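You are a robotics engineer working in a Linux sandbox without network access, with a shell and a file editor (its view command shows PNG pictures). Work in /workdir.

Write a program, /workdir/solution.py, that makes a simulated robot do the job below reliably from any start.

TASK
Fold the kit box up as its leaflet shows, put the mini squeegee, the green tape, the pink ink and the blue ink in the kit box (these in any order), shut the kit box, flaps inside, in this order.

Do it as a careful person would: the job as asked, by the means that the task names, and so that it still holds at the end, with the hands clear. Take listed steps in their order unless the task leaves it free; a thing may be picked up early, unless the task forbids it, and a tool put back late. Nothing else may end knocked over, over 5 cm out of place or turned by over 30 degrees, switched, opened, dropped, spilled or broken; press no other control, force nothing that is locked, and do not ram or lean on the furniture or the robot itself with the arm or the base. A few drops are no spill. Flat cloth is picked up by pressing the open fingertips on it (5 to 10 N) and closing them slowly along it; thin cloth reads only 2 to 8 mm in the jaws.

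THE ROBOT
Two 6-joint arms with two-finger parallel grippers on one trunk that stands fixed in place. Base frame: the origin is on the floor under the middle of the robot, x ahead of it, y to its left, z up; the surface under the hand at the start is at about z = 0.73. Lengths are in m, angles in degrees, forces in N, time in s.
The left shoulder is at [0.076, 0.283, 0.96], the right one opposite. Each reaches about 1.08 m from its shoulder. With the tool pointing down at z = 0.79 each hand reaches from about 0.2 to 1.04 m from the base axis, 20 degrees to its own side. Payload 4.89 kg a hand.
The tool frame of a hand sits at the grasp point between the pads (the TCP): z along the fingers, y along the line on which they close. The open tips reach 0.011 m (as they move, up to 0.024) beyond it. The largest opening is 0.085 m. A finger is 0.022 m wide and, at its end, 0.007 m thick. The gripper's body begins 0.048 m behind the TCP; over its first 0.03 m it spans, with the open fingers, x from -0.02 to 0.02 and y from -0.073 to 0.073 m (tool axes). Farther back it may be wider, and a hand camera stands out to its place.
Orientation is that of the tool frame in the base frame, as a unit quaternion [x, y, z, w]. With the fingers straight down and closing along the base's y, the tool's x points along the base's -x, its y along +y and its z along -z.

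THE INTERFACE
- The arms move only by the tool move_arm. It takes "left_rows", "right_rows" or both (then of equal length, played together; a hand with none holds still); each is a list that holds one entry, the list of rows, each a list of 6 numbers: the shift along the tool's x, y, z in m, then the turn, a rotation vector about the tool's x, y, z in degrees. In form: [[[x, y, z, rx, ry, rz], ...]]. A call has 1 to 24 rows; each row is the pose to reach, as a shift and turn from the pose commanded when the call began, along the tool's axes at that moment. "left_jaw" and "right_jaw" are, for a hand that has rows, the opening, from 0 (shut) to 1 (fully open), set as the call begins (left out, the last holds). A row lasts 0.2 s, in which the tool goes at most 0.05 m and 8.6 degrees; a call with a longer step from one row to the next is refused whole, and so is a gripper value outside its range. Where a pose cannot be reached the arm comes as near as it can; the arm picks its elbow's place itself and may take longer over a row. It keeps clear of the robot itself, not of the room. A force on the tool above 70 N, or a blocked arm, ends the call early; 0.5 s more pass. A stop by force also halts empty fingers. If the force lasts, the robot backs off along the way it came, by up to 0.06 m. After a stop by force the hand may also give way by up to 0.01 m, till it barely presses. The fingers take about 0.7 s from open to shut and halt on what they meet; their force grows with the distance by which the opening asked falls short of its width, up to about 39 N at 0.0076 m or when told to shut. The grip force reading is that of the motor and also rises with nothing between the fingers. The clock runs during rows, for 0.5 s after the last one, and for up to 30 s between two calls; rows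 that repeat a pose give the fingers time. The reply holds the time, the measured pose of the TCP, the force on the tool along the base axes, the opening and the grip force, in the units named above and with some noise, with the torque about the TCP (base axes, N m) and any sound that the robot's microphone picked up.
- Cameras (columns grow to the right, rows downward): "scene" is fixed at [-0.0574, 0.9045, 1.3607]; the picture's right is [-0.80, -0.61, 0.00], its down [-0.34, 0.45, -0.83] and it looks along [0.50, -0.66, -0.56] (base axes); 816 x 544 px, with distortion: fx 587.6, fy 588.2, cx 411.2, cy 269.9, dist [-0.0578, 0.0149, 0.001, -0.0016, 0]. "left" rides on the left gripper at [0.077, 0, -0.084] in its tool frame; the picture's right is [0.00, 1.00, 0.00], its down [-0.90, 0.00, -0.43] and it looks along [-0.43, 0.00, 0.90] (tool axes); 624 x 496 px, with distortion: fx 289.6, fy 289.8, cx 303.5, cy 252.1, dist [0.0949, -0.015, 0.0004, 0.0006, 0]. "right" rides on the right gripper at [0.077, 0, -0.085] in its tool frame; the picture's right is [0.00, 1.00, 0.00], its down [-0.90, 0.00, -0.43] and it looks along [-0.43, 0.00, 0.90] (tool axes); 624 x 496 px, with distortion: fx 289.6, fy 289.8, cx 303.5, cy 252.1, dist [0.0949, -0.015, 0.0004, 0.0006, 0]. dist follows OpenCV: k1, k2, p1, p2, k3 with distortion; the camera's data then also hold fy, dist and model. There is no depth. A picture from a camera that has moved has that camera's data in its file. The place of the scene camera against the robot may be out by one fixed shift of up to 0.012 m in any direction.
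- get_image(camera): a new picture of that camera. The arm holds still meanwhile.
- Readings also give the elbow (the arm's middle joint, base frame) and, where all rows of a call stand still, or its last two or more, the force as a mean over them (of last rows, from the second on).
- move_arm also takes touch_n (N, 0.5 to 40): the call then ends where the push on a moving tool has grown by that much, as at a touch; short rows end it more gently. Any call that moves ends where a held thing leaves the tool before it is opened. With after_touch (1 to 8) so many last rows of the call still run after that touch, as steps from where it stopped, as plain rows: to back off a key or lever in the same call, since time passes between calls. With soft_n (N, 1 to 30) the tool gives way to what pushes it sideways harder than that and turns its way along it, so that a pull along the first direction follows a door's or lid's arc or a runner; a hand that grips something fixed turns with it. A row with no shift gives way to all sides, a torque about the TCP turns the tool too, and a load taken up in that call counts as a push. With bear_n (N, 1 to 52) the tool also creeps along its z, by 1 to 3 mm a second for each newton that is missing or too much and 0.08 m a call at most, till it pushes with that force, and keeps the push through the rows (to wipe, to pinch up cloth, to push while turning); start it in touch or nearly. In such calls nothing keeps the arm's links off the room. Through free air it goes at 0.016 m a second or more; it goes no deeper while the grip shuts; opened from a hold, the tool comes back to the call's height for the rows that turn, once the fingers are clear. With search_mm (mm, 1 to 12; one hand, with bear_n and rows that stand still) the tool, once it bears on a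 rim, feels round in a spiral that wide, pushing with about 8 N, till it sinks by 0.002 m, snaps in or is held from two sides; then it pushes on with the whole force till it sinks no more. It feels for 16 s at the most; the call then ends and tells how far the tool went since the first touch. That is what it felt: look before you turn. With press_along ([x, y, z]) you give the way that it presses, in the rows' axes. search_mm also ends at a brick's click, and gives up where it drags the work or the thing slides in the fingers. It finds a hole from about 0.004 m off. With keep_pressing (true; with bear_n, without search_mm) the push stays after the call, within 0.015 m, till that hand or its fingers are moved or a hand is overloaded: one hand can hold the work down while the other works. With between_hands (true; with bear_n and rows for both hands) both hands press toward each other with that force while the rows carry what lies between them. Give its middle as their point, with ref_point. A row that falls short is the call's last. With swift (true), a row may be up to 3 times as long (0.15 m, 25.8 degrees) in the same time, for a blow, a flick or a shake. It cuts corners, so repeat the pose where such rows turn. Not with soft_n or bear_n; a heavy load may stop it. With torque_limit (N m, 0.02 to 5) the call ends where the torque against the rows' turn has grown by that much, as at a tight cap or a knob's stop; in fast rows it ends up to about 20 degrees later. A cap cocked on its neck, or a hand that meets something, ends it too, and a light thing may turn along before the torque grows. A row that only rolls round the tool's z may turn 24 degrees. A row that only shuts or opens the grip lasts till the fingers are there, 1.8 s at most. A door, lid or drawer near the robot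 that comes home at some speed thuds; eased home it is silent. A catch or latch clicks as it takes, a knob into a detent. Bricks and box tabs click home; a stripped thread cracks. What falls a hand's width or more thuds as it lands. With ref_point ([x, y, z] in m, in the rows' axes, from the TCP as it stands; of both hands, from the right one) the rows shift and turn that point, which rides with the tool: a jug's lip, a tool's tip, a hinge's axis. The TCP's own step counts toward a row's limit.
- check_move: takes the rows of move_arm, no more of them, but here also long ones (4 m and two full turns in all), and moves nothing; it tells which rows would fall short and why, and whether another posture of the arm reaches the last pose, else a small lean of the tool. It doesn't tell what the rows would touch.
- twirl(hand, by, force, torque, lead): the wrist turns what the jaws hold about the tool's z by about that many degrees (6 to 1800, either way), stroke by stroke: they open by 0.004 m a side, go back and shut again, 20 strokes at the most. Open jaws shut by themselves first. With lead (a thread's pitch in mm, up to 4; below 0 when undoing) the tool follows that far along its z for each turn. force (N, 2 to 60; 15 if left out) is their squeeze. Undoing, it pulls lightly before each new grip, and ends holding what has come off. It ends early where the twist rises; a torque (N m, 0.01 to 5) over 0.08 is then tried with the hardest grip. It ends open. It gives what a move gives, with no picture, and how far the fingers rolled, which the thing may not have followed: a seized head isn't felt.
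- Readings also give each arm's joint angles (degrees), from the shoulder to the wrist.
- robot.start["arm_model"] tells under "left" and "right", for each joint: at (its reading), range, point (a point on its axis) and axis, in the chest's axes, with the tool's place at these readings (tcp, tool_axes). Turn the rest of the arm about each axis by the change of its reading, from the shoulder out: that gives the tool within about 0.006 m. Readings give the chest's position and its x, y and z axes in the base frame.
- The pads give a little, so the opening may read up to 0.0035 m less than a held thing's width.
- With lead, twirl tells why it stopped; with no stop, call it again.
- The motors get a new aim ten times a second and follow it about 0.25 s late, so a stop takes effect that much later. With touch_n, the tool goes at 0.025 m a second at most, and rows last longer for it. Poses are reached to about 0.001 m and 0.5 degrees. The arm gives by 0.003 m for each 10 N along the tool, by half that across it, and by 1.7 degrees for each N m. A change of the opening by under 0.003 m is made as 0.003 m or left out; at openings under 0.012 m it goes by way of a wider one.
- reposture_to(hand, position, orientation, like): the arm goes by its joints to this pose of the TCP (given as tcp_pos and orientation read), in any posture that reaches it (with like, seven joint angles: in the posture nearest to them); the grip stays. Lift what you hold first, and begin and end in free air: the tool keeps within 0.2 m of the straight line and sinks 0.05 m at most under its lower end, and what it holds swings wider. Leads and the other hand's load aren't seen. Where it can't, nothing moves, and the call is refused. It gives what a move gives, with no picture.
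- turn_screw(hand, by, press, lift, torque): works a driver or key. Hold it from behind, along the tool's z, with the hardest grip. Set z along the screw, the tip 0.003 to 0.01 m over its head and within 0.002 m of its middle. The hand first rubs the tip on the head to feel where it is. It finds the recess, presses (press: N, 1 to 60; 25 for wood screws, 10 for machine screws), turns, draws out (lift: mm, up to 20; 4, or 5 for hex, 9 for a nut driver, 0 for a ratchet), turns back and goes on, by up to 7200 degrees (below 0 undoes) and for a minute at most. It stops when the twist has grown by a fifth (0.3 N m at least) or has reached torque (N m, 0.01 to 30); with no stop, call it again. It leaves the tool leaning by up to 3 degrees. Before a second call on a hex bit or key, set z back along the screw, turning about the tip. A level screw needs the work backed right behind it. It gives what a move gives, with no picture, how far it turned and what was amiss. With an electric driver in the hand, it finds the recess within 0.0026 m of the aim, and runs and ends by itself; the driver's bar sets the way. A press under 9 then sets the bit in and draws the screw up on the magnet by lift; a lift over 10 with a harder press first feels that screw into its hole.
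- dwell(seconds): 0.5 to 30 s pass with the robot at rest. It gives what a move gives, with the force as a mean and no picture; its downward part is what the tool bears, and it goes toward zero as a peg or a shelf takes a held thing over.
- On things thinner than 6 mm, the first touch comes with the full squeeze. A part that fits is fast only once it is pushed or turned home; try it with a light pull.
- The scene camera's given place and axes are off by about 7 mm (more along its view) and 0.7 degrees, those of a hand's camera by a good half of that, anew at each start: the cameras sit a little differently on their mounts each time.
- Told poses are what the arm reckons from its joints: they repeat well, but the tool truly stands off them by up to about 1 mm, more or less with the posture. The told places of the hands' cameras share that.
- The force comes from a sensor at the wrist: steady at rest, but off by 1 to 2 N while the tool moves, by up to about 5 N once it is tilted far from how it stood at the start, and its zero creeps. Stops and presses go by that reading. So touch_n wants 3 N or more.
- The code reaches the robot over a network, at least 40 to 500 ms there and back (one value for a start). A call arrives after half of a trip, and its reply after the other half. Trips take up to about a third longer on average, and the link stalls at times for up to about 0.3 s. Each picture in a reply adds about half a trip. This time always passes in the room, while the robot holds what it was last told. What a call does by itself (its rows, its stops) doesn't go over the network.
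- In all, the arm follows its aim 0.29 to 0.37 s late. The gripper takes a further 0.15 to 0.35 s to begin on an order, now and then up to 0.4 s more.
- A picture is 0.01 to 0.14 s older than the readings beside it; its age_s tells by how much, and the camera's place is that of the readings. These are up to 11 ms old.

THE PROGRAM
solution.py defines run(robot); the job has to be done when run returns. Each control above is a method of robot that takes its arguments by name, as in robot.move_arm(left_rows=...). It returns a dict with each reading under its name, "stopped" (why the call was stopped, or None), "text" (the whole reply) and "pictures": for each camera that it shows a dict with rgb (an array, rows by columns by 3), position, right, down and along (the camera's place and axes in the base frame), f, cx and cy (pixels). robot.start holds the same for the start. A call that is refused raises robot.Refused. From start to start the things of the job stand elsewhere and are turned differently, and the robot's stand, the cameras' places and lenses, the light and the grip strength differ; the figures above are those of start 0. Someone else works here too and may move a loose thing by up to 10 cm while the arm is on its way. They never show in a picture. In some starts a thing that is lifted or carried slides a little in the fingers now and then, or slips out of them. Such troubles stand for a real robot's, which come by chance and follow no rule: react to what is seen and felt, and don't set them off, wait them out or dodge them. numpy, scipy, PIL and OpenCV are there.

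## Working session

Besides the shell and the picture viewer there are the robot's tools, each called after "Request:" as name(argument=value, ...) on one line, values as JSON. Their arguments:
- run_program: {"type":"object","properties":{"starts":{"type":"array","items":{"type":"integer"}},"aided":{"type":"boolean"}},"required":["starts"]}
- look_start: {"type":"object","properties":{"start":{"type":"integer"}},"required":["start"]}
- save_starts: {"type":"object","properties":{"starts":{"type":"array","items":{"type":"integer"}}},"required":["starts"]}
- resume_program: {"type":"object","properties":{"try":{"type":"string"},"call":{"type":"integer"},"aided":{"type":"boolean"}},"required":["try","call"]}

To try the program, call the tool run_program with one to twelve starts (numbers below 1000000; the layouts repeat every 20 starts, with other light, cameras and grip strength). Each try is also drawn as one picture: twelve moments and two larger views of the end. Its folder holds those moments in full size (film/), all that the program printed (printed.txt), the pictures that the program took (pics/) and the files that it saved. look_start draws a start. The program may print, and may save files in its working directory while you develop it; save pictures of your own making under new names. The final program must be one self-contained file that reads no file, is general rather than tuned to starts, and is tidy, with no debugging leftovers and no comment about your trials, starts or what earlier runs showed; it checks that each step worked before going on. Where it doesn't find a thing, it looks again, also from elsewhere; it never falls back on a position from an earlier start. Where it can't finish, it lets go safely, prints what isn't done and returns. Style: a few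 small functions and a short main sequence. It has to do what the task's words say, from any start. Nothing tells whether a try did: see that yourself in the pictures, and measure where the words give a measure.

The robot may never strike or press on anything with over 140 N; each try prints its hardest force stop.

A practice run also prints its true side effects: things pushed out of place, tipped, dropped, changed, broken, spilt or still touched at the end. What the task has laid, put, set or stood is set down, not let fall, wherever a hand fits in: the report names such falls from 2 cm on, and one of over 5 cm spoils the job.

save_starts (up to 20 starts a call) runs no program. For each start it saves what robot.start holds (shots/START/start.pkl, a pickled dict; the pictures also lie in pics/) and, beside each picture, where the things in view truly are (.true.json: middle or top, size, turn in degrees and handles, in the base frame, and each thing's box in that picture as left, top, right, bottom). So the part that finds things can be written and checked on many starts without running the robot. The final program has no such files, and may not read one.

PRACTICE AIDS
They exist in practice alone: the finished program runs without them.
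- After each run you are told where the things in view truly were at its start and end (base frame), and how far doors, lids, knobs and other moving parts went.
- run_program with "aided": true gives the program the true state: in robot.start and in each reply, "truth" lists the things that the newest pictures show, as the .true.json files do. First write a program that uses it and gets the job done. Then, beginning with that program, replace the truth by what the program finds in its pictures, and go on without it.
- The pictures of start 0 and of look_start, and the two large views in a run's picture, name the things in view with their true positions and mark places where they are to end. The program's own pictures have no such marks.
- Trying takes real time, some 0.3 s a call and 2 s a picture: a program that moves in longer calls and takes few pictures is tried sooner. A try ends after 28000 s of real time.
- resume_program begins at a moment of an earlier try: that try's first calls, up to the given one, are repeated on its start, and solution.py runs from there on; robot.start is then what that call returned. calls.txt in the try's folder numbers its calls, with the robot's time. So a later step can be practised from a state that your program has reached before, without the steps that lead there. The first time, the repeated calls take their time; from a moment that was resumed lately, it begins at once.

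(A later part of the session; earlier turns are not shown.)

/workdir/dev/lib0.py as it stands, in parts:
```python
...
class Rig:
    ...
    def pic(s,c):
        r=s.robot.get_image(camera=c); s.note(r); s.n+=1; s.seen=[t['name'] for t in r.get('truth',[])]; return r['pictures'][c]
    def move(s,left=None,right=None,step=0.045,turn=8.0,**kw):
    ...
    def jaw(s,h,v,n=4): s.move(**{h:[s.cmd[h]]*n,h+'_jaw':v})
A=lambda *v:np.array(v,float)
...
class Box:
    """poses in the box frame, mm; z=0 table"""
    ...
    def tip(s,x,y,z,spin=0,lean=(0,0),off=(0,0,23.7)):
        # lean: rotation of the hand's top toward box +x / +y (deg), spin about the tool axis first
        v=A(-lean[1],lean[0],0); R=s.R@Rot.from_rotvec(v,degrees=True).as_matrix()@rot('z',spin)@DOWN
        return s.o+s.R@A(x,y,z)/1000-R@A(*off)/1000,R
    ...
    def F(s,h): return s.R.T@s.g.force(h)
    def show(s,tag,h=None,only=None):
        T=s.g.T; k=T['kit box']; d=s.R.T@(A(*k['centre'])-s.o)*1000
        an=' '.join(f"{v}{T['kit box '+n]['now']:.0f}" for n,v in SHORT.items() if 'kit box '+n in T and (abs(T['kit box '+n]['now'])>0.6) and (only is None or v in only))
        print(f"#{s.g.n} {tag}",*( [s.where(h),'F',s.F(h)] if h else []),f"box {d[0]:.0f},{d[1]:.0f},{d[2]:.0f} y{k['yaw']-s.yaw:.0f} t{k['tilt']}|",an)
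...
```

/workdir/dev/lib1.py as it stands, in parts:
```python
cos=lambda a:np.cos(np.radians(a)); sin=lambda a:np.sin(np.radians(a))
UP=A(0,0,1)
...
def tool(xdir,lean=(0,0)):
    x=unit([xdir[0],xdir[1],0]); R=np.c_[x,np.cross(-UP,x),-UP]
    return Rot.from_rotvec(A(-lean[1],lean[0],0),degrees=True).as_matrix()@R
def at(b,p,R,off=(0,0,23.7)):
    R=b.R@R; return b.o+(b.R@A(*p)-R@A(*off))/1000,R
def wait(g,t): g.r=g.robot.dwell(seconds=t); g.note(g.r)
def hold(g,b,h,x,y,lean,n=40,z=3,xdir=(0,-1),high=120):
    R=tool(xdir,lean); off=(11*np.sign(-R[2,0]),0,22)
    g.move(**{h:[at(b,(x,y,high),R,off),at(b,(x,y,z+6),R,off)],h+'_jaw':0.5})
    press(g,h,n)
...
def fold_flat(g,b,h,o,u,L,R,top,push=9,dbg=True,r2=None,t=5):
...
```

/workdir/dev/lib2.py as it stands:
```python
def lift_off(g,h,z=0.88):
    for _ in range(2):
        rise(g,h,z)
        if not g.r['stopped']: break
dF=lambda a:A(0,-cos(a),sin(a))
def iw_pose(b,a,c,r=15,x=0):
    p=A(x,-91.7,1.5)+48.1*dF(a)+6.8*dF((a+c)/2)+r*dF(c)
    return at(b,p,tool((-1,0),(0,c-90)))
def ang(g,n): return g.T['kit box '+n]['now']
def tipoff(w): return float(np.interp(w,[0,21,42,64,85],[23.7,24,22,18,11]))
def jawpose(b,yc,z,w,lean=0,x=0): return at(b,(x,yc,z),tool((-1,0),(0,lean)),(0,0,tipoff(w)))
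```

Request:
resume_program(try="016_start16", call=22, aided=true)

```text
start 16: the program ran to its end; ended at 95 s after 20 calls; force stops 2, the hardest at 88 N; side effects: none; picture: runs/022_start16/film.png
truly, at the start (base frame, m): kit box middle [0.456, 0.087, 0.731], turned -9.0 degrees; mini squeegee middle [0.379, -0.143, 0.739], turned -94.0 degrees; kit box inside top [0.456, 0.089, 0.733], turned -9.0 degrees; green tape middle [0.354, -0.265, 0.739], turned 9.0 degrees; pink ink middle [0.556, -0.155, 0.744], turned -63.0 degrees; blue ink middle [0.307, -0.163, 0.744], turned -99.0 degrees; box leaflet middle [0.789, 0.174, 0.863], turned -80.0 degrees; kit box right back ear middle [0.584, 0.183, 0.731], turned to 0.0 degrees (shut 90.0, open 0.0); letter i block middle [0.555, -0.35, 0.742], turned -110.0 degrees; kit box right lid wing middle [0.593, 0.297, 0.731], turned to 0.0 degrees (shut 90.0, open 0.0); kit box right side middle [0.565, 0.069, 0.731], turned to 0.0 degrees (shut 90.0, open 0.0); letter p block middle [0.445, -0.355, 0.742], turned -78.0 degrees; kit box back wall middle [0.475, 0.202, 0.731], turned to -0.0 degrees (shut 90.0, open 0.0); kit box lid middle [0.493, 0.311, 0.731], turned to 0.0 degrees (shut 90.0, open 0.0); kit box right front ear middle [0.546, -0.046, 0.731], turned to -0.0 degrees (shut 90.0, open 0.0); type leaflet middle [0.764, -0.61, 0.863], turned -90.0 degrees
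truly, at the end (base frame, m): kit box middle [0.487, 0.09, 0.731], turned -7.0 degrees; mini squeegee middle [0.379, -0.143, 0.739], turned -94.0 degrees; kit box inside top [0.487, 0.092, 0.733], turned -7.0 degrees; pink ink middle [0.556, -0.155, 0.744], turned -63.0 degrees; kit box right side middle [0.586, 0.077, 0.752], turned to 56.3 degrees (shut 90.0, open 0.0); kit box right back ear middle [0.601, 0.192, 0.751], turned to 0.1 degrees (shut 90.0, open 0.0); kit box right front ear middle [0.571, -0.039, 0.751], turned to -0.0 degrees (shut 90.0, open 0.0); kit box back wall middle [0.502, 0.205, 0.731], turned to 0.0 degrees (shut 90.0, open 0.0); kit box front wall middle [0.472, -0.025, 0.732], turned to 0.0 degrees (shut 90.0, open 0.0); kit box left side middle [0.401, 0.101, 0.756], turned to 88.7 degrees (shut 90.0, open 0.0); kit box wall top middle [0.469, -0.052, 0.732], turned to -0.0 degrees (shut 90.0, open 0.0); kit box inner wall middle [0.465, -0.079, 0.732], turned to -0.0 degrees (shut 90.0, open 0.0); kit box left back ear middle [0.405, 0.215, 0.755], turned to -22.0 degrees (shut 90.0, open 0.0); kit box left front ear middle [0.375, -0.012, 0.755], turned to -21.9 degrees (shut 90.0, open 0.0); kit box right lid wing middle [0.617, 0.305, 0.732], turned to 0.0 degrees (shut 90.0, open 0.0); kit box lid middle [0.516, 0.315, 0.731], turned to -0.0 degrees (shut 90.0, open 0.0)
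truly, parts that move: kit box right back ear turns from 90 (shut) to 0 (open) degrees: 0 at the start, 0 to 0.1 on the way, 0.1 at the end; kit box right lid wing turns from 90 (shut) to 0 (open) degrees: 0 at the start, 0 to 0 on the way, 0 at the end; kit box right side turns from 90 (shut) to 0 (open) degrees: 0 at the start, 0 to 70.6 on the way, 56.3 at the end; kit box back wall turns from 90 (shut) to 0 (open) degrees: -0 at the start, -0 to 0.2 on the way, 0 at the end; kit box lid turns from 90 (shut) to 0 (open) degrees: 0 at the start, -0.2 to 0 on the way, -0 at the end; kit box right front ear turns from 90 (shut) to 0 (open) degrees: -0 at the start, -0 to -0 on the way, -0 at the end; kit box left side turns from 90 (shut) to 0 (open) degrees: 68.8 at the start, 68.8 to 150.8 on the way, 88.7 at the end; kit box front wall turns from 90 (shut) to 0 (open) degrees: 0.2 at the start, 0 to 0.2 on the way, 0 at the end
#4 130 [-74.3  -5.2  33.2] F [-4.3 -0.4  0.8] box 0,0,1 y0 t0| LS128 RS71
#5 140 [-70.4  -5.2  29.8] F [-6.5 -2.4  2.8] box 0,0,1 y0 t0| LS136 RS71 LFE-2 LBE-2
#6 150 [-67.3  -5.3  26.9] F [-8.1 -1.6  7.9] box 0,0,1 y0 t0| LS142 RS71 LFE-13 LBE-13
#7 158 [-65.1  -5.2  24. ] F [-9.7 -3.8 12.9] box 1,0,1 y0 t0| LS147 RS71 LFE-27 LBE-27
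#7 held [-63.6  -5.1  21.7] F [-5.5 -2.3  7.4] box 1,0,1 y0 t0| LS151 RS71 LFE-45 LBE-45
#9 off box 1,0,1 y0 t0| LS89 RS71 LFE-22 LBE-22
   ! 10 ['stopped in row 6 (left hand): the held thing left the tool; the commanded pose is now the measured one']
   ! 11 ['stops so far: 1, the hardest at 88 N', 'stopped in row 4 (right hand): the force on the tool passed its limit at 88 N (the readings are from after the stop) (hand on the other arm); the comm']
#11 130 [62.4  0.7 91.6] F [ 0.4 -0.6 -1.6] box 24,7,1 y1 t0| LS89 RS56 LFE-22 LBE-22
   ! 12 ['stops so far: 1, the hardest at 88 N']
#12 140 [66.1 -5.9 30.6] F [-7.2 -3.4  3.1] box 24,8,1 y1 t0| LS89 RS56 LFE-22 LBE-22
   ! 13 ['stops so far: 1, the hardest at 88 N']
#13 150 [62.5 -6.  25.2] F [-2.8 -4.   3.7] box 24,8,1 y1 t0| LS89 RS56 LFE-22 LBE-22
   ! 14 ['stops so far: 1, the hardest at 88 N']
#14 158 [60.9 -6.1 20.2] F [-2.1 -4.9  3.5] box 24,8,1 y1 t0| LS89 RS56 LFE-22 LBE-22
#14 held [60.7 -6.  20. ] F [-2.2 -4.3  3.3] box 24,8,1 y1 t0| LS89 RS56 LFE-22 LBE-22
   ! 16 ['stops so far: 2, the hardest at 88 N', 'stopped in row 8 (right hand): the force on the tool passed its limit at 75 N (the readings are from after the stop) (hand on the other arm); the comm']
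#16 off box 27,7,1 y2 t0| LS89 RS56 LFE-22 LBE-22
#18 end box 27,7,1 y2 t0| LS89 RS56 LFE-22 LBE-22
```

```bash
cd /workdir; cat >> dev/lib2.py <<'EOF'
def ear2(g,b,h,sx,sy,R,top=155,s=82,z0=12):
    ax=A(sx*cos(s),0,sin(s)); n=A(sx*sin(s),0,-cos(s)); e=A(0,sy,0); o=A(sx*86.5,sy*88.2,1.5)+ax*z0
    def P(k,z=0,r=38,d=11.5):
        along=e*cos(k)-n*sin(k); out=n*cos(k)+e*sin(k); p=o+along*r+out*d; p[2]=z0+z
        return at(b,p,R)
    g.move(**{h:[P(0,80,d=30),P(0,d=30)],h+'_jaw':0})
    g.move(**{h:[P(k) for k in list(range(0,top,15))+[top]]}); wait(g,4); b.show('etop',h)
    g.move(**{h:[P(top-10),P(top-20),P(top-20,80)]})
def front_pre(g,b,h='right'):
    R=tool((0,-1)); L=50; off=(-11,0,23.7); only=('FW','WT','IW','LFE','RFE','LS','RS')
    P=lambda r,z:at(b,A(0,-143-r,z),R,off)
    g.move(right=[P(L+7,90),P(L+7,6),P(L+7,-0.3)])
    g.move(right=[P(L-6,-0.3)]*2,step=0.003)
    g.move(right=[P(L*cos(k)-6,(L-1)*sin(k)) for k in range(4,45,4)]); b.show('l1',h,only)
    g.move(right=[P(r,z) for r,z in ((20,38),(12,38),(5,36),(-5,33),(-15,29),(-25,23),(-32,19))],step=0.006); wait(g,4); b.show('held',h,only)
    g.move(right=[P(0,40),P(20,70)]); b.show('off',h,only)
    L=56.4; P=lambda r,z:at(b,A(0,-91.7-r,z),R,off)
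    g.move(right=[P(L+12,60),P(L+7,6),P(L+7,-0.3)])
    g.move(right=[P(L-7,-0.3)]*2,step=0.003)
    g.move(right=[P(L*cos(k)-7,(L-3)*sin(k)) for k in range(4,45,4)]+[P(20,35),P(10,35),P(0,35)]); wait(g,4); b.show('held',h,only)
    g.move(right=[P(40,33),P(60,110)]); b.show('off',h,only)
    g.move(right=[jawpose(b,-160,120,85)],right_jaw=1)
EOF
cat dev/lib0.py dev/lib1.py dev/lib2.py - > solution.py <<'EOF'
def run(robot):
    g=Rig(robot); b=Box(g)
    g.move(left=[b.tip(0,60,220)],right=[b.tip(100,-200,200)],left_jaw=0.5,right_jaw=0)
    g.pic('scene')
    hold(g,b,'left',0,10,(0,30),45,xdir=(0,1))
    R=tool((-1,0),(0,-20))
    for s in (1,-1):
        P=fold_flat(g,b,'right',(s*86.5,-5),(s,0),48.5,R,150,dbg=False,r2=38)
        g.move(right=[P(-10,38),P(20,45),P(20,100)]); b.show('off')
        g.move(right=[at(b,(s*100,-130,110),R)]+([at(b,(-100,-130,110),R)] if s==1 else []))
    g.pic('scene'); g.pic('left')
    for sx in (-1,1): ear2(g,b,'right',sx,-1,tool((-1,0),(0,-10)))
    g.pic('scene'); b.show('ears')
    front_pre(g,b)
    g.pic('scene'); g.pic('right'); b.show('end')
EOF
```

```text
(no output)
```

Request:
run_program(starts=[16], aided=true)

```text
start 16: the program ran to its end; ended at 120 s after 47 calls; force stops 0; side effects: kit is still touched; picture: runs/023_start16/film.png
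truly, at the start (base frame, m): kit box middle [0.456, 0.087, 0.731], turned -9.0 degrees; mini squeegee middle [0.379, -0.143, 0.739], turned -94.0 degrees; kit box inside top [0.456, 0.089, 0.733], turned -9.0 degrees; green tape middle [0.354, -0.265, 0.739], turned 9.0 degrees; pink ink middle [0.556, -0.155, 0.744], turned -63.0 degrees; blue ink middle [0.307, -0.163, 0.744], turned -99.0 degrees; box leaflet middle [0.789, 0.174, 0.863], turned -80.0 degrees; kit box right back ear middle [0.584, 0.183, 0.731], turned to 0.0 degrees (shut 90.0, open 0.0); letter i block middle [0.555, -0.35, 0.742], turned -110.0 degrees; kit box right lid wing middle [0.593, 0.297, 0.731], turned to 0.0 degrees (shut 90.0, open 0.0); kit box right side middle [0.565, 0.069, 0.731], turned to 0.0 degrees (shut 90.0, open 0.0); letter p block middle [0.445, -0.355, 0.742], turned -78.0 degrees; kit box back wall middle [0.475, 0.202, 0.731], turned to -0.0 degrees (shut 90.0, open 0.0); kit box lid middle [0.493, 0.311, 0.731], turned to 0.0 degrees (shut 90.0, open 0.0); kit box right front ear middle [0.546, -0.046, 0.731], turned to -0.0 degrees (shut 90.0, open 0.0); type leaflet middle [0.764, -0.61, 0.863], turned -90.0 degrees
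truly, at the end (base frame, m): kit box middle [0.46, 0.088, 0.731], turned -9.0 degrees; mini squeegee middle [0.379, -0.143, 0.739], turned -94.0 degrees; kit box inside top [0.46, 0.09, 0.733], turned -9.0 degrees; green tape middle [0.354, -0.265, 0.739], turned 9.0 degrees; pink ink middle [0.556, -0.155, 0.744], turned -63.0 degrees; blue ink middle [0.307, -0.163, 0.744], turned -99.0 degrees; kit box inner wall middle [0.442, -0.021, 0.791], turned to 81.8 degrees (shut 90.0, open 0.0); kit box left side middle [0.369, 0.103, 0.755], turned to 76.8 degrees (shut 90.0, open 0.0); kit box right side middle [0.55, 0.073, 0.755], turned to 77.2 degrees (shut 90.0, open 0.0); kit box wall top middle [0.439, -0.035, 0.771], turned to 2.4 degrees (shut 90.0, open 0.0); kit box back wall middle [0.478, 0.202, 0.731], turned to 0.2 degrees (shut 90.0, open 0.0); kit box left front ear middle [0.383, 0.013, 0.762], turned to 93.8 degrees (shut 90.0, open 0.0); kit box front wall middle [0.442, -0.018, 0.75], turned to 49.8 degrees (shut 90.0, open 0.0); kit box right front ear middle [0.508, -0.01, 0.761], turned to 89.0 degrees (shut 90.0, open 0.0); kit box left back ear middle [0.388, 0.217, 0.755], turned to -0.0 degrees (shut 90.0, open 0.0); kit box lid middle [0.496, 0.311, 0.732], turned to -0.2 degrees (shut 90.0, open 0.0)
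truly, parts that move: kit box right back ear turns from 90 (shut) to 0 (open) degrees: 0 at the start, -13.8 to 0.1 on the way, -0 at the end; kit box right lid wing turns from 90 (shut) to 0 (open) degrees: 0 at the start, 0 to 0 on the way, 0 at the end; kit box right side turns from 90 (shut) to 0 (open) degrees: 0 at the start, 0 to 141.1 on the way, 77.2 at the end; kit box back wall turns from 90 (shut) to 0 (open) degrees: -0 at the start, -0 to 0.2 on the way, 0.2 at the end; kit box lid turns from 90 (shut) to 0 (open) degrees: 0 at the start, -0.2 to 0 on the way, -0.2 at the end; kit box right front ear turns from 90 (shut) to 0 (open) degrees: -0 at the start, -13.8 to 153.2 on the way, 89 at the end; kit box inner wall turns from 90 (shut) to 0 (open) degrees: 0 at the start, 0 to 144.9 on the way, 81.8 at the end; kit box wall top turns from 90 (shut) to 0 (open) degrees: -0 at the start, -0 to 15.3 on the way, 2.4 at the end
#10 held [67.2 -4.5 27.3] F [ 4.1 -2.9  6.7] box -0,1,1 y0 t0| RS141 RFE-14 RBE-14
#11 off box -0,1,1 y0 t0| RS82
#18 held [-66.3  -4.6  26.3] F [-5.3 -1.2  6.6] box 3,0,1 y0 t0| LS141 RS82 LFE-13 LBE-13
#19 off box 3,0,1 y0 t0| LS82 RS82
#24 etop [-62.2 -58.6  12. ] F [ 1.1 -1.  -0.4] box 3,0,1 y0 t0| LS78 RS82 LFE161
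#27 etop [ 61.5 -58.6  12.5] F [-1.  -0.9  0. ] box 3,0,1 y0 t0| LS77 RS79 LFE94 RFE153
#29 ears box 3,0,1 y0 t0| LS77 RS77 LFE94 RFE89
#32 l1 [  -0.2 -187.4   36. ] F [ -1.  -13.3   7.7] box 3,1,1 y0 t0| LS77 RS77 LFE94 RFE89 WT15 IW33
#33 held [   0.6 -122.3   19.8] F [ 0.6 -2.4  1.2] box 3,1,1 y0 t0| LS77 RS77 LFE94 RFE89 FW1 WT11 IW145
#34 off [   0.1 -174.5   69.7] F [ 0.5  0.3 -0.2] box 3,1,1 y0 t0| LS77 RS77 LFE94 RFE89 WT3 IW84
#37 held [   0.  -102.9   35.1] F [-0.7 -3.2  0.8] box 4,2,1 y0 t0| LS77 RS77 LFE96 RFE92 FW90 WT2 IW82
#38 off [   0.2 -163.1  110.6] F [ 0.2  0.3 -0.6] box 4,2,1 y0 t0| LS77 RS77 LFE94 RFE89 FW50 WT2 IW82
#41 end box 4,2,1 y0 t0| LS77 RS77 LFE94 RFE89 FW50 WT2 IW82
```

```bash
cd /workdir; cat >> dev/lib2.py <<'EOF'
def straddle(b,y,z,w,lam):
    return at(b,(0,y+w/2*cos(lam),z+w/2*sin(lam)),tool((-1,0),(0,-lam)),(0,0,tipoff(w)))
EOF
cat dev/lib0.py dev/lib1.py dev/lib2.py - > solution.py <<'EOF'
def run(robot):
    g=Rig(robot); g.pic('scene'); g.pic('right'); b=Box(g)
    h='right'
    only=('FW','WT','IW','LFE','RFE','LS','RS')
    def sh(t): 
        b.show(f"{t} F{b.F(h)} w{g.r['right_grip_width']*1000:.0f}",None,only)
    g.move(right=[straddle(b,-170,80,85,45),straddle(b,-135,28,85,45)])
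    g.move(right=[straddle(b,-94.5,26,85,45)],step=0.008); sh('up')
    for z,w,lam in ((26,75,45),(25,65,44),(24,56,43),(20,50,38),(17,44,33),(15,37,29),(13,30,21),(12,23,10),(12,17,0),(12,13,0),(12,9,0)):
        g.move(right=[straddle(b,-94.5 if w>20 else -93.4,z,w,lam)]*2,right_jaw=w/85); sh('c')
    g.pic('left'); wait(g,2)
    g.jaw(h,0.4); sh('o')
    lift_off(g,h); sh('up')
    g.pic('scene'); g.pic('right'); b.show('end')
EOF
```

```text
(no output)
```

Request:
resume_program(try="023_start16", call=47, aided=true)

```text
start 16: the program ran to its end; ended at 153 s after 22 calls; force stops 1, the hardest at 70 N; side effects: kit is still touched; picture: runs/024_start16/film.png
truly, at the start (base frame, m): kit box middle [0.456, 0.087, 0.731], turned -9.0 degrees; mini squeegee middle [0.379, -0.143, 0.739], turned -94.0 degrees; kit box inside top [0.456, 0.089, 0.733], turned -9.0 degrees; green tape middle [0.354, -0.265, 0.739], turned 9.0 degrees; pink ink middle [0.556, -0.155, 0.744], turned -63.0 degrees; blue ink middle [0.307, -0.163, 0.744], turned -99.0 degrees; box leaflet middle [0.789, 0.174, 0.863], turned -80.0 degrees; kit box right back ear middle [0.584, 0.183, 0.731], turned to 0.0 degrees (shut 90.0, open 0.0); letter i block middle [0.555, -0.35, 0.742], turned -110.0 degrees; kit box right lid wing middle [0.593, 0.297, 0.731], turned to 0.0 degrees (shut 90.0, open 0.0); kit box right side middle [0.565, 0.069, 0.731], turned to 0.0 degrees (shut 90.0, open 0.0); letter p block middle [0.445, -0.355, 0.742], turned -78.0 degrees; kit box back wall middle [0.475, 0.202, 0.731], turned to -0.0 degrees (shut 90.0, open 0.0); kit box lid middle [0.493, 0.311, 0.731], turned to 0.0 degrees (shut 90.0, open 0.0);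 kit box right front ear middle [0.546, -0.046, 0.731], turned to -0.0 degrees (shut 90.0, open 0.0); type leaflet middle [0.764, -0.61, 0.863], turned -90.0 degrees
truly, at the end (base frame, m): kit box middle [0.457, 0.091, 0.731], turned -10.0 degrees; mini squeegee middle [0.379, -0.143, 0.739], turned -94.0 degrees; kit box inside top [0.458, 0.093, 0.733], turned -10.0 degrees; green tape middle [0.354, -0.265, 0.739], turned 9.0 degrees; pink ink middle [0.556, -0.155, 0.744], turned -63.0 degrees; blue ink middle [0.307, -0.163, 0.744], turned -99.0 degrees; kit box inner wall middle [0.436, -0.027, 0.785], turned to 84.4 degrees (shut 90.0, open 0.0); kit box right side middle [0.546, 0.075, 0.755], turned to 82.2 degrees (shut 90.0, open 0.0); kit box left side middle [0.369, 0.108, 0.755], turned to 82.1 degrees (shut 90.0, open 0.0); kit box wall top middle [0.433, -0.038, 0.764], turned to 2.9 degrees (shut 90.0, open 0.0); kit box back wall middle [0.478, 0.205, 0.731], turned to 0.0 degrees (shut 90.0, open 0.0); kit box left front ear middle [0.382, 0.018, 0.759], turned to 93.8 degrees (shut 90.0, open 0.0); kit box right front ear middle [0.501, -0.007, 0.759], turned to 89.0 degrees (shut 90.0, open 0.0); kit box front wall middle [0.437, -0.017, 0.747], turned to 38.9 degrees (shut 90.0, open 0.0); kit box right back ear middle [0.566, 0.188, 0.755], turned to -0.0 degrees (shut 90.0, open 0.0); kit box left back ear middle [0.39, 0.221, 0.755], turned to -0.0 degrees (shut 90.0, open 0.0)
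truly, parts that move: kit box right back ear turns from 90 (shut) to 0 (open) degrees: 0 at the start, -13.8 to 0.1 on the way, -0 at the end; kit box right lid wing turns from 90 (shut) to 0 (open) degrees: 0 at the start, 0 to 0 on the way, 0 at the end; kit box right side turns from 90 (shut) to 0 (open) degrees: 0 at the start, 0 to 141.1 on the way, 82.2 at the end; kit box back wall turns from 90 (shut) to 0 (open) degrees: -0 at the start, -0 to 0.3 on the way, 0 at the end; kit box lid turns from 90 (shut) to 0 (open) degrees: 0 at the start, -0.3 to 0 on the way, -0 at the end; kit box right front ear turns from 90 (shut) to 0 (open) degrees: -0 at the start, -13.8 to 153.2 on the way, 89 at the end; kit box inner wall turns from 90 (shut) to 0 (open) degrees: 0 at the start, 0 to 144.9 on the way, 84.4 at the end; kit box wall top turns from 90 (shut) to 0 (open) degrees: -0 at the start, -0.2 to 15.3 on the way, 2.9 at the end
#4 up F[-0.1 -4.1  0.6] w85 box 0,0,1 y0 t0| LS77 RS77 LFE94 RFE89 FW82 WT2 IW82
#5 c F[-0.4 -3.5 -1.2] w76 box 0,0,1 y0 t0| LS77 RS77 LFE94 RFE89 FW82 WT2 IW82
#6 c F[-0.7 -3.7 -0.9] w66 box 0,0,1 y0 t0| LS77 RS77 LFE94 RFE89 FW81 WT2 IW82
#7 c F[-1.6 -3.5  1. ] w57 box 0,0,1 y0 t0| LS77 RS77 LFE94 RFE89 FW80 WT2 IW87
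   ! 8 ['stopped in row 2 (right hand): the held thing left the tool; the commanded pose is now the measured one']
#8 c F[ 0.2 -6.8 -0.7] w54 box 0,0,1 y0 t0| LS81 RS80 LFE94 RFE89 FW68 WT2 IW92
#9 c F[  2.  -14.8   0.5] w49 box 0,0,1 y0 t0| LS81 RS80 LFE94 RFE89 FW66 IW104
#10 c F[ 0.3 -8.9  7.4] w47 box 0,0,1 y0 t0| LS81 RS82 LFE94 RFE90 FW66 IW108
#11 c F[-2.5 -5.2  5.3] w43 box 0,0,1 y0 t0| LS90 RS90 LFE96 RFE91 FW66 IW119
#12 c F[0.5 0.2 3.6] w44 box 0,0,1 y0 t0| LS92 RS91 LFE101 RFE97 FW72 IW120
#13 c F[ 0.4 -1.2  2.5] w45 box 0,0,1 y0 t0| LS92 RS92 LFE101 RFE100 FW76 WT1 IW118
#14 c F[3.2 8.1 1.5] w45 box 0,0,1 y0 t0| LS92 RS92 LFE101 RFE100 FW76 WT1 IW118
#15 c F[ 2.1 13.5  0.7] w45 box 0,0,1 y0 t0| LS92 RS92 LFE100 RFE99 FW76 WT2 IW118
#17 o F[3.1 2.9 0.4] w45 box 0,0,1 y0 t0| LS92 RS92 LFE100 RFE99 FW76 WT2 IW118
   ! 18 ['stops so far: 1, the hardest at 70 N', 'stopped in row 3 (left hand): the force on the tool passed its limit at 70 N (the readings are from after the stop); the commanded pose is now the mea']
   ! 19 ['stops so far: 1, the hardest at 70 N']
#19 up F[-0.6 -0.3 -0.6] w34 box -3,2,1 y-1 t0| LS82 RS82 LFE94 RFE89 FW39 WT3 IW84
#21 end box -3,2,1 y-1 t0| LS82 RS82 LFE94 RFE89 FW39 WT3 IW84
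```

```bash
cd /workdir; cat >> dev/lib2.py <<'EOF'
def push_on(g,h,w,**k):
    for _ in range(3):
        s=g.move(**{h:w},**k)
        if not s or 'left the tool' not in str(s): return
        p=g.cmd[h][0]; i=int(np.argmin([np.linalg.norm(q[0]-p) for q in w])); w=w[min(i+1,len(w)-1):]
EOF
cat dev/lib0.py dev/lib1.py dev/lib2.py - > solution.py <<'EOF'
def run(robot):
    g=Rig(robot); g.pic('scene'); g.pic('right'); b=Box(g)
    h='right'
    only=('FW','WT','IW','LFE','RFE','LS','RS')
    def sh(t): 
        b.show(f"{t} F{b.F(h)} w{g.r['right_grip_width']*1000:.0f}",None,only)
    g.move(right=[straddle(b,-170,80,85,40),straddle(b,-140,38,85,40)])
    g.move(right=[straddle(b,-93,42,85,40)],step=0.008); sh('up')
    for w in (74,63,52,42,32):
        push_on(g,h,[straddle(b,-93,42,w,40)],right_jaw=w/85); sh('c')
    for z,lam in ((42,25),(40,10),(36,0),(28,0),(20,0),(12,0)):
        push_on(g,h,[straddle(b,-93,z,32,lam)],step=0.004,turn=4); sh('d')
    for w in (24,18,13,9):
        push_on(g,h,[straddle(b,-93,12,w,0)]*2,right_jaw=w/85); sh('c')
    g.pic('left'); wait(g,2)
    g.jaw(h,0.7); sh('o')
    lift_off(g,h); sh('up')
    g.pic('scene'); g.pic('right'); b.show('end')
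EOF
```

```text
(no output)
```

Request:
resume_program(try="023_start16", call=47, aided=true)

```text
start 16: the program ran to its end; ended at 164 s after 26 calls; force stops 0; side effects: kit is still touched; picture: runs/025_start16/film.png
truly, at the start (base frame, m): kit box middle [0.456, 0.087, 0.731], turned -9.0 degrees; mini squeegee middle [0.379, -0.143, 0.739], turned -94.0 degrees; kit box inside top [0.456, 0.089, 0.733], turned -9.0 degrees; green tape middle [0.354, -0.265, 0.739], turned 9.0 degrees; pink ink middle [0.556, -0.155, 0.744], turned -63.0 degrees; blue ink middle [0.307, -0.163, 0.744], turned -99.0 degrees; box leaflet middle [0.789, 0.174, 0.863], turned -80.0 degrees; kit box right back ear middle [0.584, 0.183, 0.731], turned to 0.0 degrees (shut 90.0, open 0.0); letter i block middle [0.555, -0.35, 0.742], turned -110.0 degrees; kit box right lid wing middle [0.593, 0.297, 0.731], turned to 0.0 degrees (shut 90.0, open 0.0); kit box right side middle [0.565, 0.069, 0.731], turned to 0.0 degrees (shut 90.0, open 0.0); letter p block middle [0.445, -0.355, 0.742], turned -78.0 degrees; kit box back wall middle [0.475, 0.202, 0.731], turned to -0.0 degrees (shut 90.0, open 0.0); kit box lid middle [0.493, 0.311, 0.731], turned to 0.0 degrees (shut 90.0, open 0.0); kit box right front ear middle [0.546, -0.046, 0.731], turned to -0.0 degrees (shut 90.0, open 0.0); type leaflet middle [0.764, -0.61, 0.863], turned -90.0 degrees
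truly, at the end (base frame, m): kit box middle [0.46, 0.088, 0.731], turned -9.0 degrees; mini squeegee middle [0.379, -0.143, 0.739], turned -94.0 degrees; kit box inside top [0.46, 0.089, 0.733], turned -9.0 degrees; green tape middle [0.354, -0.265, 0.739], turned 9.0 degrees; pink ink middle [0.556, -0.155, 0.744], turned -63.0 degrees; blue ink middle [0.307, -0.163, 0.744], turned -99.0 degrees; kit box left side middle [0.371, 0.102, 0.755], turned to 82.1 degrees (shut 90.0, open 0.0); kit box right side middle [0.548, 0.073, 0.755], turned to 82.3 degrees (shut 90.0, open 0.0); kit box inner wall middle [0.444, -0.011, 0.783], turned to 84.7 degrees (shut 90.0, open 0.0); kit box back wall middle [0.479, 0.202, 0.732], turned to 0.3 degrees (shut 90.0, open 0.0); kit box wall top middle [0.44, -0.032, 0.773], turned to 26.7 degrees (shut 90.0, open 0.0); kit box left front ear middle [0.385, 0.01, 0.759], turned to 87.8 degrees (shut 90.0, open 0.0); kit box front wall middle [0.442, -0.017, 0.751], turned to 52.1 degrees (shut 90.0, open 0.0); kit box right front ear middle [0.505, -0.01, 0.759], turned to 87.5 degrees (shut 90.0, open 0.0); kit box left back ear middle [0.39, 0.216, 0.755], turned to -0.0 degrees (shut 90.0, open 0.0); kit box right back ear middle [0.567, 0.187, 0.755], turned to -0.0 degrees (shut 90.0, open 0.0)
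truly, parts that move: kit box right back ear turns from 90 (shut) to 0 (open) degrees: 0 at the start, 0 to 0 on the way, -0 at the end; kit box right lid wing turns from 90 (shut) to 0 (open) degrees: 0 at the start, 0 to 0 on the way, 0 at the end; kit box right side turns from 90 (shut) to 0 (open) degrees: 0 at the start, 0 to 87.8 on the way, 82.3 at the end; kit box back wall turns from 90 (shut) to 0 (open) degrees: -0 at the start, -0 to 0.3 on the way, 0.3 at the end; kit box lid turns from 90 (shut) to 0 (open) degrees: 0 at the start, -0.3 to 0 on the way, -0.3 at the end; kit box right front ear turns from 90 (shut) to 0 (open) degrees: -0 at the start, -0 to 92.5 on the way, 87.5 at the end; kit box inner wall turns from 90 (shut) to 0 (open) degrees: 81.8 at the start, 81.8 to 124 on the way, 84.7 at the end; kit box left side turns from 90 (shut) to 0 (open) degrees: 76.8 at the start, 76.8 to 87.8 on the way, 82.1 at the end
#4 up F[ 0.8 -3.1  0.9] w85 box 0,0,1 y0 t0| LS77 RS77 LFE94 RFE89 FW88 WT2 IW82
#5 c F[ 0.2 -2.6 -1.4] w75 box 0,0,1 y0 t0| LS77 RS77 LFE94 RFE89 FW87 WT2 IW82
#6 c F[-1.  -2.9 -2. ] w64 box 0,0,1 y0 t0| LS77 RS77 LFE94 RFE89 FW88 WT2 IW82
#7 c F[-0.2 -3.4 -2.6] w53 box 0,0,1 y0 t0| LS77 RS77 LFE94 RFE89 FW88 WT2 IW82
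#8 c F[-2.  -2.6 -0.7] w42 box 0,0,1 y0 t0| LS77 RS77 LFE94 RFE89 FW88 WT2 IW82
#9 c F[-0.6 -3.  -2.3] w33 box 0,0,1 y0 t0| LS77 RS77 LFE94 RFE89 FW88 WT2 IW82
#10 d F[-0.9 -1.5  3.9] w33 box 0,0,1 y0 t0| LS77 RS78 LFE96 RFE92 FW90 WT3 IW84
#11 d F[-3.  -2.3 15.7] w33 box 0,0,1 y0 t0| LS80 RS79 LFE97 RFE92 FW91 WT4 IW92
#12 d F[-0.4 -3.1  9.4] w34 box 0,0,1 y0 t0| LS83 RS82 LFE92 RFE90 FW91 WT8 IW111
#13 d F[-1.  -3.6 15.1] w36 box 0,0,1 y0 t0| LS84 RS83 LFE91 RFE91 FW91 WT12 IW116
#14 d F[-2.5 -3.6 18.6] w38 box 0,0,1 y0 t0| LS85 RS85 LFE91 RFE91 FW90 WT20 IW118
#15 d F[-1.6 -4.5 16. ] w40 box 0,0,1 y0 t0| LS86 RS86 LFE90 RFE90 FW90 WT30 IW123
#16 c F[-1.3  0.6 12.4] w32 box 0,0,1 y0 t0| LS87 RS87 LFE90 RFE90 FW90 WT42 IW124
#17 c F[0.2 2.7 2.2] w20 box 0,0,1 y0 t0| LS87 RS87 LFE90 RFE90 FW90 WT39 IW124
#18 c F[-0.4  3.6  0.2] w14 box 0,0,1 y0 t0| LS87 RS87 LFE90 RFE90 FW90 WT48 IW123
   ! 19 ['stopped in row 2 (right hand): the held thing left the tool; the commanded pose is now the measured one']
#20 c F[ 2.4  4.1 -0.4] w11 box 0,0,1 y0 t0| LS88 RS88 LFE90 RFE90 FW91 WT55 IW122
#22 o F[-0.2  0.7  0.4] w60 box 0,0,1 y0 t0| LS87 RS87 LFE89 RFE89 FW87 WT38 IW104
#23 up F[ 0.1 -0.3 -0.7] w60 box 0,0,1 y0 t0| LS82 RS82 LFE88 RFE88 FW52 WT27 IW85
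#25 end box 0,0,1 y0 t0| LS82 RS82 LFE88 RFE88 FW52 WT27 IW85
```

```bash
cd /workdir; tail -9 runs/025_start16/calls.txt | tr '\n' ';'
cat dev/lib0.py dev/lib1.py dev/lib2.py - > solution.py <<'EOF'
def run(robot):
    g=Rig(robot); g.pic('scene'); g.pic('left'); b=Box(g)
    h='left'
    only=('FW','WT','IW','LFE','RFE','LS','RS')
    def sh(t): 
        b.show(f"{t} F{b.F(h)} w{g.r['right_grip_width']*1000:.0f}",None,only)
    lift_off(g,h,0.83); sh('up')
    R=tool((0,1),(15,45)); off=(-11,0,23.7)
    g.move(left=[at(b,(55,-40,75),R,off),at(b,(55,-88,66),R,off)],left_jaw=0); sh('above')
    for z in (56,53,51,49,47,45):
        g.move(left=[at(b,(55,-88,z),R,off)]*2,step=0.004); sh(f'z{z}')
    g.pic('left')
    g.jaw('right',0.7); sh('o')
    g.move(left=[at(b,(55,-88,70),R,off),at(b,(20,0,120),R,off)]); sh('off')
    lift_off(g,'right'); sh('up')
    g.pic('scene'); g.pic('right'); b.show('end')
EOF
```

```text
65 152.1 s move_arm;66 154.5 s move_arm;67 155.6 s move_arm;68 155.8 s get_image;69 158.8 s dwell;70 161.2 s move_arm;71 162.7 s move_arm;72 162.9 s get_image;73 163.3 s get_image;
```

Request:
resume_program(try="025_start16", call=69, aided=true)

```text
start 16: the program ran to its end; ended at 179 s after 17 calls; force stops 0; side effects: none; picture: runs/026_start16/film.png
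truly, at the start (base frame, m): kit box middle [0.456, 0.087, 0.731], turned -9.0 degrees; mini squeegee middle [0.379, -0.143, 0.739], turned -94.0 degrees; kit box inside top [0.456, 0.089, 0.733], turned -9.0 degrees; green tape middle [0.354, -0.265, 0.739], turned 9.0 degrees; pink ink middle [0.556, -0.155, 0.744], turned -63.0 degrees; blue ink middle [0.307, -0.163, 0.744], turned -99.0 degrees; box leaflet middle [0.789, 0.174, 0.863], turned -80.0 degrees; kit box right back ear middle [0.584, 0.183, 0.731], turned to 0.0 degrees (shut 90.0, open 0.0); letter i block middle [0.555, -0.35, 0.742], turned -110.0 degrees; kit box right lid wing middle [0.593, 0.297, 0.731], turned to 0.0 degrees (shut 90.0, open 0.0); kit box right side middle [0.565, 0.069, 0.731], turned to 0.0 degrees (shut 90.0, open 0.0); letter p block middle [0.445, -0.355, 0.742], turned -78.0 degrees; kit box back wall middle [0.475, 0.202, 0.731], turned to -0.0 degrees (shut 90.0, open 0.0); kit box lid middle [0.493, 0.311, 0.731], turned to 0.0 degrees (shut 90.0, open 0.0); kit box right front ear middle [0.546, -0.046, 0.731], turned to -0.0 degrees (shut 90.0, open 0.0); type leaflet middle [0.764, -0.61, 0.863], turned -90.0 degrees
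truly, at the end (base frame, m): kit box middle [0.463, 0.089, 0.732], turned -11.0 degrees; mini squeegee middle [0.379, -0.143, 0.739], turned -94.0 degrees; kit box inside top [0.463, 0.091, 0.733], turned -11.0 degrees; green tape middle [0.354, -0.265, 0.739], turned 9.0 degrees; pink ink middle [0.556, -0.155, 0.744], turned -63.0 degrees; blue ink middle [0.307, -0.163, 0.744], turned -99.0 degrees; kit box inner wall middle [0.444, -0.008, 0.783], turned to 80.7 degrees (shut 90.0, open 0.0); kit box wall top middle [0.439, -0.03, 0.773], turned to 31.6 degrees (shut 90.0, open 0.0); kit box right side middle [0.551, 0.071, 0.755], turned to 82.3 degrees (shut 90.0, open 0.0); kit box front wall middle [0.442, -0.015, 0.751], turned to 52.1 degrees (shut 90.0, open 0.0); kit box right front ear middle [0.505, -0.012, 0.759], turned to 84.9 degrees (shut 90.0, open 0.0); kit box left front ear middle [0.386, 0.013, 0.759], turned to 86.6 degrees (shut 90.0, open 0.0); kit box left side middle [0.375, 0.107, 0.755], turned to 82.1 degrees (shut 90.0, open 0.0); kit box right back ear middle [0.574, 0.184, 0.755], turned to -0.0 degrees (shut 90.0, open 0.0); kit box back wall middle [0.486, 0.203, 0.732], turned to -0.0 degrees (shut 90.0, open 0.0); kit box left back ear middle [0.398, 0.22, 0.755], turned to -0.0 degrees (shut 90.0, open 0.0)
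truly, parts that move: kit box right back ear turns from 90 (shut) to 0 (open) degrees: 0 at the start, 0 to 0 on the way, -0 at the end; kit box right lid wing turns from 90 (shut) to 0 (open) degrees: 0 at the start, 0 to 0 on the way, 0 at the end; kit box right side turns from 90 (shut) to 0 (open) degrees: 0 at the start, 0 to 87.9 on the way, 82.3 at the end; kit box back wall turns from 90 (shut) to 0 (open) degrees: -0 at the start, -1.6 to 0.3 on the way, -0 at the end; kit box lid turns from 90 (shut) to 0 (open) degrees: 0 at the start, 0 to 0 on the way, 0 at the end; kit box right front ear turns from 90 (shut) to 0 (open) degrees: -0 at the start, -0 to 92.5 on the way, 84.9 at the end; kit box inner wall turns from 90 (shut) to 0 (open) degrees: 81.8 at the start, 80.7 to 124 on the way, 80.7 at the end; kit box left side turns from 90 (shut) to 0 (open) degrees: 76.8 at the start, 76.8 to 87.9 on the way, 82.1 at the end
   ! 3 ['stopped in row 2 (left hand): the held thing left the tool; the commanded pose is now the measured one']
#4 up F[ 0.2 -0.9  0. ] w10 box -1,-1,1 y0 t0| LS88 RS88 LFE90 RFE90 FW90 WT58 IW120
#5 above F[ 0.7 -0.8  0.2] w10 box -1,-1,2 y0 t0| LS88 RS88 LFE90 RFE90 FW90 WT58 IW120
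#6 z56 F[ 0.8 -1.1  1.3] w10 box -1,-1,1 y0 t0| LS88 RS88 LFE90 RFE90 FW90 WT58 IW120
#7 z53 F[0.2 0.8 5.9] w10 box -1,-1,2 y0 t0| LS88 RS88 LFE90 RFE90 FW90 WT58 IW120
#8 z51 F[0.9 1.8 8.3] w10 box -1,-1,2 y0 t1| LS88 RS88 LFE90 RFE90 FW90 WT58 IW120
#9 z49 F[-0.3  3.4 12.1] w10 box -1,-1,3 y0 t1| LS88 RS88 LFE90 RFE90 FW90 WT59 IW119
#10 z47 F[1.7 2.4 1.4] w10 box 1,-1,3 y-1 t1| LS88 RS88 LFE90 RFE90 FW90 WT59 IW119
#11 z45 F[1.1 2.  2.2] w11 box 2,-2,3 y-2 t1| LS88 RS88 LFE90 RFE90 FW90 WT59 IW120
#13 o F[ 0.9 -0.3  1.9] w60 box 2,-8,2 y-2 t0| LS87 RS87 LFE89 RFE89 FW86 WT39 IW100
#14 off F[ 1.1 -1.   0.5] w60 box 3,0,1 y-2 t0| LS84 RS84 LFE87 RFE85 FW57 WT32 IW81
#15 up F[ 0.5 -1.   0.5] w60 box 3,1,2 y-2 t0| LS82 RS82 LFE87 RFE85 FW52 WT32 IW81
#17 end box 3,1,2 y-2 t0| LS82 RS82 LFE87 RFE85 FW52 WT32 IW81
```

```bash
cd /workdir; cat dev/lib0.py dev/lib1.py dev/lib2.py - > solution.py <<'EOF'
def run(robot):
    g=Rig(robot); g.pic('scene'); g.pic('left'); b=Box(g)
    h='left'
    only=('FW','WT','IW','LFE','RFE','LS','RS')
    def sh(t): 
        b.show(f"{t} F{b.F(h)} w{g.r['right_grip_width']*1000:.0f}",None,only)
    g.jaw('right',13/85); sh('loose')
    lift_off(g,h,0.84); sh('up')
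    R=tool((0,1),(32,0)); off=(0,0,23.7)
    g.move(left=[at(b,(65,0,100),R,off),at(b,(65,-86,70),R,off)],left_jaw=0); sh('above')
    for z in (58,55,52,49,46,43):
        g.move(left=[at(b,(65,-86,z),R,off)]*2,step=0.004); sh(f'z{z}')
    g.jaw('right',0); sh('shut')
    g.move(left=[at(b,(65,-86,75),R,off),at(b,(65,0,120),R,off)]); sh('off')
    g.jaw('right',0.7); sh('o')
    lift_off(g,'right'); sh('up')
    g.pic('scene'); g.pic('right'); b.show('end')
EOF
```

```text
(no output)
```

Request:
resume_program(try="025_start16", call=69, aided=true)

```text
start 16: the program ran to its end; ended at 183 s after 18 calls; force stops 0; side effects: none; picture: runs/027_start16/film.png
truly, at the start (base frame, m): kit box middle [0.456, 0.087, 0.731], turned -9.0 degrees; mini squeegee middle [0.379, -0.143, 0.739], turned -94.0 degrees; kit box inside top [0.456, 0.089, 0.733], turned -9.0 degrees; green tape middle [0.354, -0.265, 0.739], turned 9.0 degrees; pink ink middle [0.556, -0.155, 0.744], turned -63.0 degrees; blue ink middle [0.307, -0.163, 0.744], turned -99.0 degrees; box leaflet middle [0.789, 0.174, 0.863], turned -80.0 degrees; kit box right back ear middle [0.584, 0.183, 0.731], turned to 0.0 degrees (shut 90.0, open 0.0); letter i block middle [0.555, -0.35, 0.742], turned -110.0 degrees; kit box right lid wing middle [0.593, 0.297, 0.731], turned to 0.0 degrees (shut 90.0, open 0.0); kit box right side middle [0.565, 0.069, 0.731], turned to 0.0 degrees (shut 90.0, open 0.0); letter p block middle [0.445, -0.355, 0.742], turned -78.0 degrees; kit box back wall middle [0.475, 0.202, 0.731], turned to -0.0 degrees (shut 90.0, open 0.0); kit box lid middle [0.493, 0.311, 0.731], turned to 0.0 degrees (shut 90.0, open 0.0); kit box right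 front ear middle [0.546, -0.046, 0.731], turned to -0.0 degrees (shut 90.0, open 0.0); type leaflet middle [0.764, -0.61, 0.863], turned -90.0 degrees
truly, at the end (base frame, m): kit box middle [0.461, 0.088, 0.732], turned -9.0 degrees; mini squeegee middle [0.379, -0.143, 0.739], turned -94.0 degrees; kit box inside top [0.461, 0.09, 0.733], turned -9.0 degrees; green tape middle [0.354, -0.265, 0.739], turned 9.0 degrees; pink ink middle [0.556, -0.155, 0.744], turned -63.0 degrees; blue ink middle [0.307, -0.163, 0.744], turned -99.0 degrees; kit box inner wall middle [0.445, -0.008, 0.782], turned to 78.6 degrees (shut 90.0, open 0.0); kit box wall top middle [0.441, -0.031, 0.773], turned to 35.8 degrees (shut 90.0, open 0.0); kit box right side middle [0.549, 0.074, 0.756], turned to 84.3 degrees (shut 90.0, open 0.0); kit box front wall middle [0.444, -0.016, 0.751], turned to 53.0 degrees (shut 90.0, open 0.0); kit box left front ear middle [0.387, 0.009, 0.758], turned to 86.3 degrees (shut 90.0, open 0.0); kit box right front ear middle [0.505, -0.011, 0.758], turned to 84.7 degrees (shut 90.0, open 0.0); kit box right back ear middle [0.567, 0.188, 0.755], turned to -0.0 degrees (shut 90.0, open 0.0); kit box left side middle [0.373, 0.103, 0.756], turned to 83.9 degrees (shut 90.0, open 0.0); kit box back wall middle [0.48, 0.203, 0.732], turned to -0.0 degrees (shut 90.0, open 0.0); kit box left back ear middle [0.392, 0.216, 0.755], turned to -0.0 degrees (shut 90.0, open 0.0)
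truly, parts that move: kit box right back ear turns from 90 (shut) to 0 (open) degrees: 0 at the start, 0 to 0 on the way, -0 at the end; kit box right lid wing turns from 90 (shut) to 0 (open) degrees: 0 at the start, 0 to 0 on the way, 0 at the end; kit box right side turns from 90 (shut) to 0 (open) degrees: 0 at the start, 0 to 88.4 on the way, 84.3 at the end; kit box back wall turns from 90 (shut) to 0 (open) degrees: -0 at the start, -0.7 to 0.3 on the way, -0 at the end; kit box lid turns from 90 (shut) to 0 (open) degrees: 0 at the start, -0.3 to 0 on the way, -0.2 at the end; kit box right front ear turns from 90 (shut) to 0 (open) degrees: -0 at the start, -0 to 90 on the way, 84.7 at the end; kit box inner wall turns from 90 (shut) to 0 (open) degrees: 120.6 at the start, 78.6 to 120.6 on the way, 78.6 at the end; kit box front wall turns from 90 (shut) to 0 (open) degrees: 90.5 at the start, 53 to 90.5 on the way, 53 at the end
#3 loose F[-1.1 -0.2 44.2] w13 box 0,0,1 y0 t0| LS88 RS88 LFE90 RFE90 FW90 WT55 IW120
   ! 4 ['stopped in row 2 (left hand): the held thing left the tool; the commanded pose is now the measured one']
#5 up F[ 0.5 -0.2  0.2] w14 box -1,-2,2 y0 t0| LS88 RS88 LFE90 RFE90 FW90 WT52 IW120
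#6 above F[ 0.8 -0.3 -0.5] w14 box -1,-2,1 y0 t0| LS88 RS88 LFE90 RFE90 FW90 WT52 IW120
#7 z58 F[ 0.4 -0.7 -0.3] w14 box -1,-2,1 y0 t0| LS88 RS88 LFE90 RFE90 FW90 WT52 IW120
#8 z55 F[ 0.4 -0.7  2.2] w14 box -1,-2,1 y0 t0| LS88 RS88 LFE90 RFE90 FW90 WT52 IW120
#9 z52 F[-1.  -0.1  8.2] w14 box -1,-2,2 y0 t0| LS88 RS88 LFE90 RFE90 FW90 WT52 IW120
#10 z49 F[-2.8  0.4 14.5] w14 box -1,-2,2 y0 t0| LS88 RS88 LFE90 RFE90 FW90 WT52 IW120
#11 z46 F[-3.8  0.4 21.3] w14 box -1,-2,2 y0 t0| LS88 RS88 LFE90 RFE90 FW90 WT59 IW115
#12 z43 F[-4.9  2.1 25.9] w13 box 0,-2,2 y0 t0| LS88 RS88 LFE90 RFE90 FW89 WT71 IW104
#13 shut F[-2.9  3.7 25.7] w10 box 2,-1,2 y-1 t1| LS88 RS88 LFE90 RFE90 FW90 WT72 IW108
#14 off F[ 0.8 -1.3 -0.9] w9 box 1,0,2 y-1 t0| LS88 RS88 LFE90 RFE90 FW90 WT71 IW109
#15 o F[ 0.9 -1.2 -1. ] w60 box 0,-1,1 y0 t0| LS86 RS86 LFE87 RFE86 FW60 WT36 IW79
#16 up F[ 0.7 -0.9 -0.7] w60 box 1,0,2 y0 t0| LS84 RS84 LFE86 RFE85 FW53 WT36 IW79
#18 end box 1,0,2 y0 t0| LS84 RS84 LFE86 RFE85 FW53 WT36 IW79
```

```bash
cd /workdir; tail -19 runs/027_start16/calls.txt | tr '\n' ';'; cat dev/lib0.py dev/lib1.py dev/lib2.py - > solution.py <<'EOF'
def run(robot):
    g=Rig(robot); g.pic('scene'); g.pic('left'); b=Box(g)
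    h='left'
    only=('FW','WT','IW','LFE','RFE','LS','RS')
    def sh(t): 
        b.show(f"{t} F{b.F(h)} w{g.r['right_grip_width']*1000:.0f}",None,only)
    p,R=g.cmd[h]
    for z in (13,16,19):
        g.move(left=[(p-UP*z/1000,R)]*2,step=0.004); sh(f'z{z}')
    g.jaw('right',0); sh('shut')
    g.move(left=[(p+UP*0.03,R)]); sh('off')
    g.jaw('right',0.7); sh('o')
    lift_off(g,'right'); sh('up')
    g.pic('scene'); g.pic('right'); b.show('end')
EOF
```

```text
69 158.8 s dwell;70 159.0 s get_image;71 159.4 s get_image;72 161.2 s move_arm;73 162.3 s move_arm;74 163.4 s move_arm;75 166.1 s move_arm;76 167.9 s move_arm;77 169.2 s move_arm;78 170.4 s move_arm;79 171.7 s move_arm;80 173.0 s move_arm;81 174.2 s move_arm;82 176.3 s move_arm;83 178.0 s move_arm;84 180.5 s move_arm;85 181.9 s move_arm;86 182.2 s get_image;87 182.6 s get_image;
```

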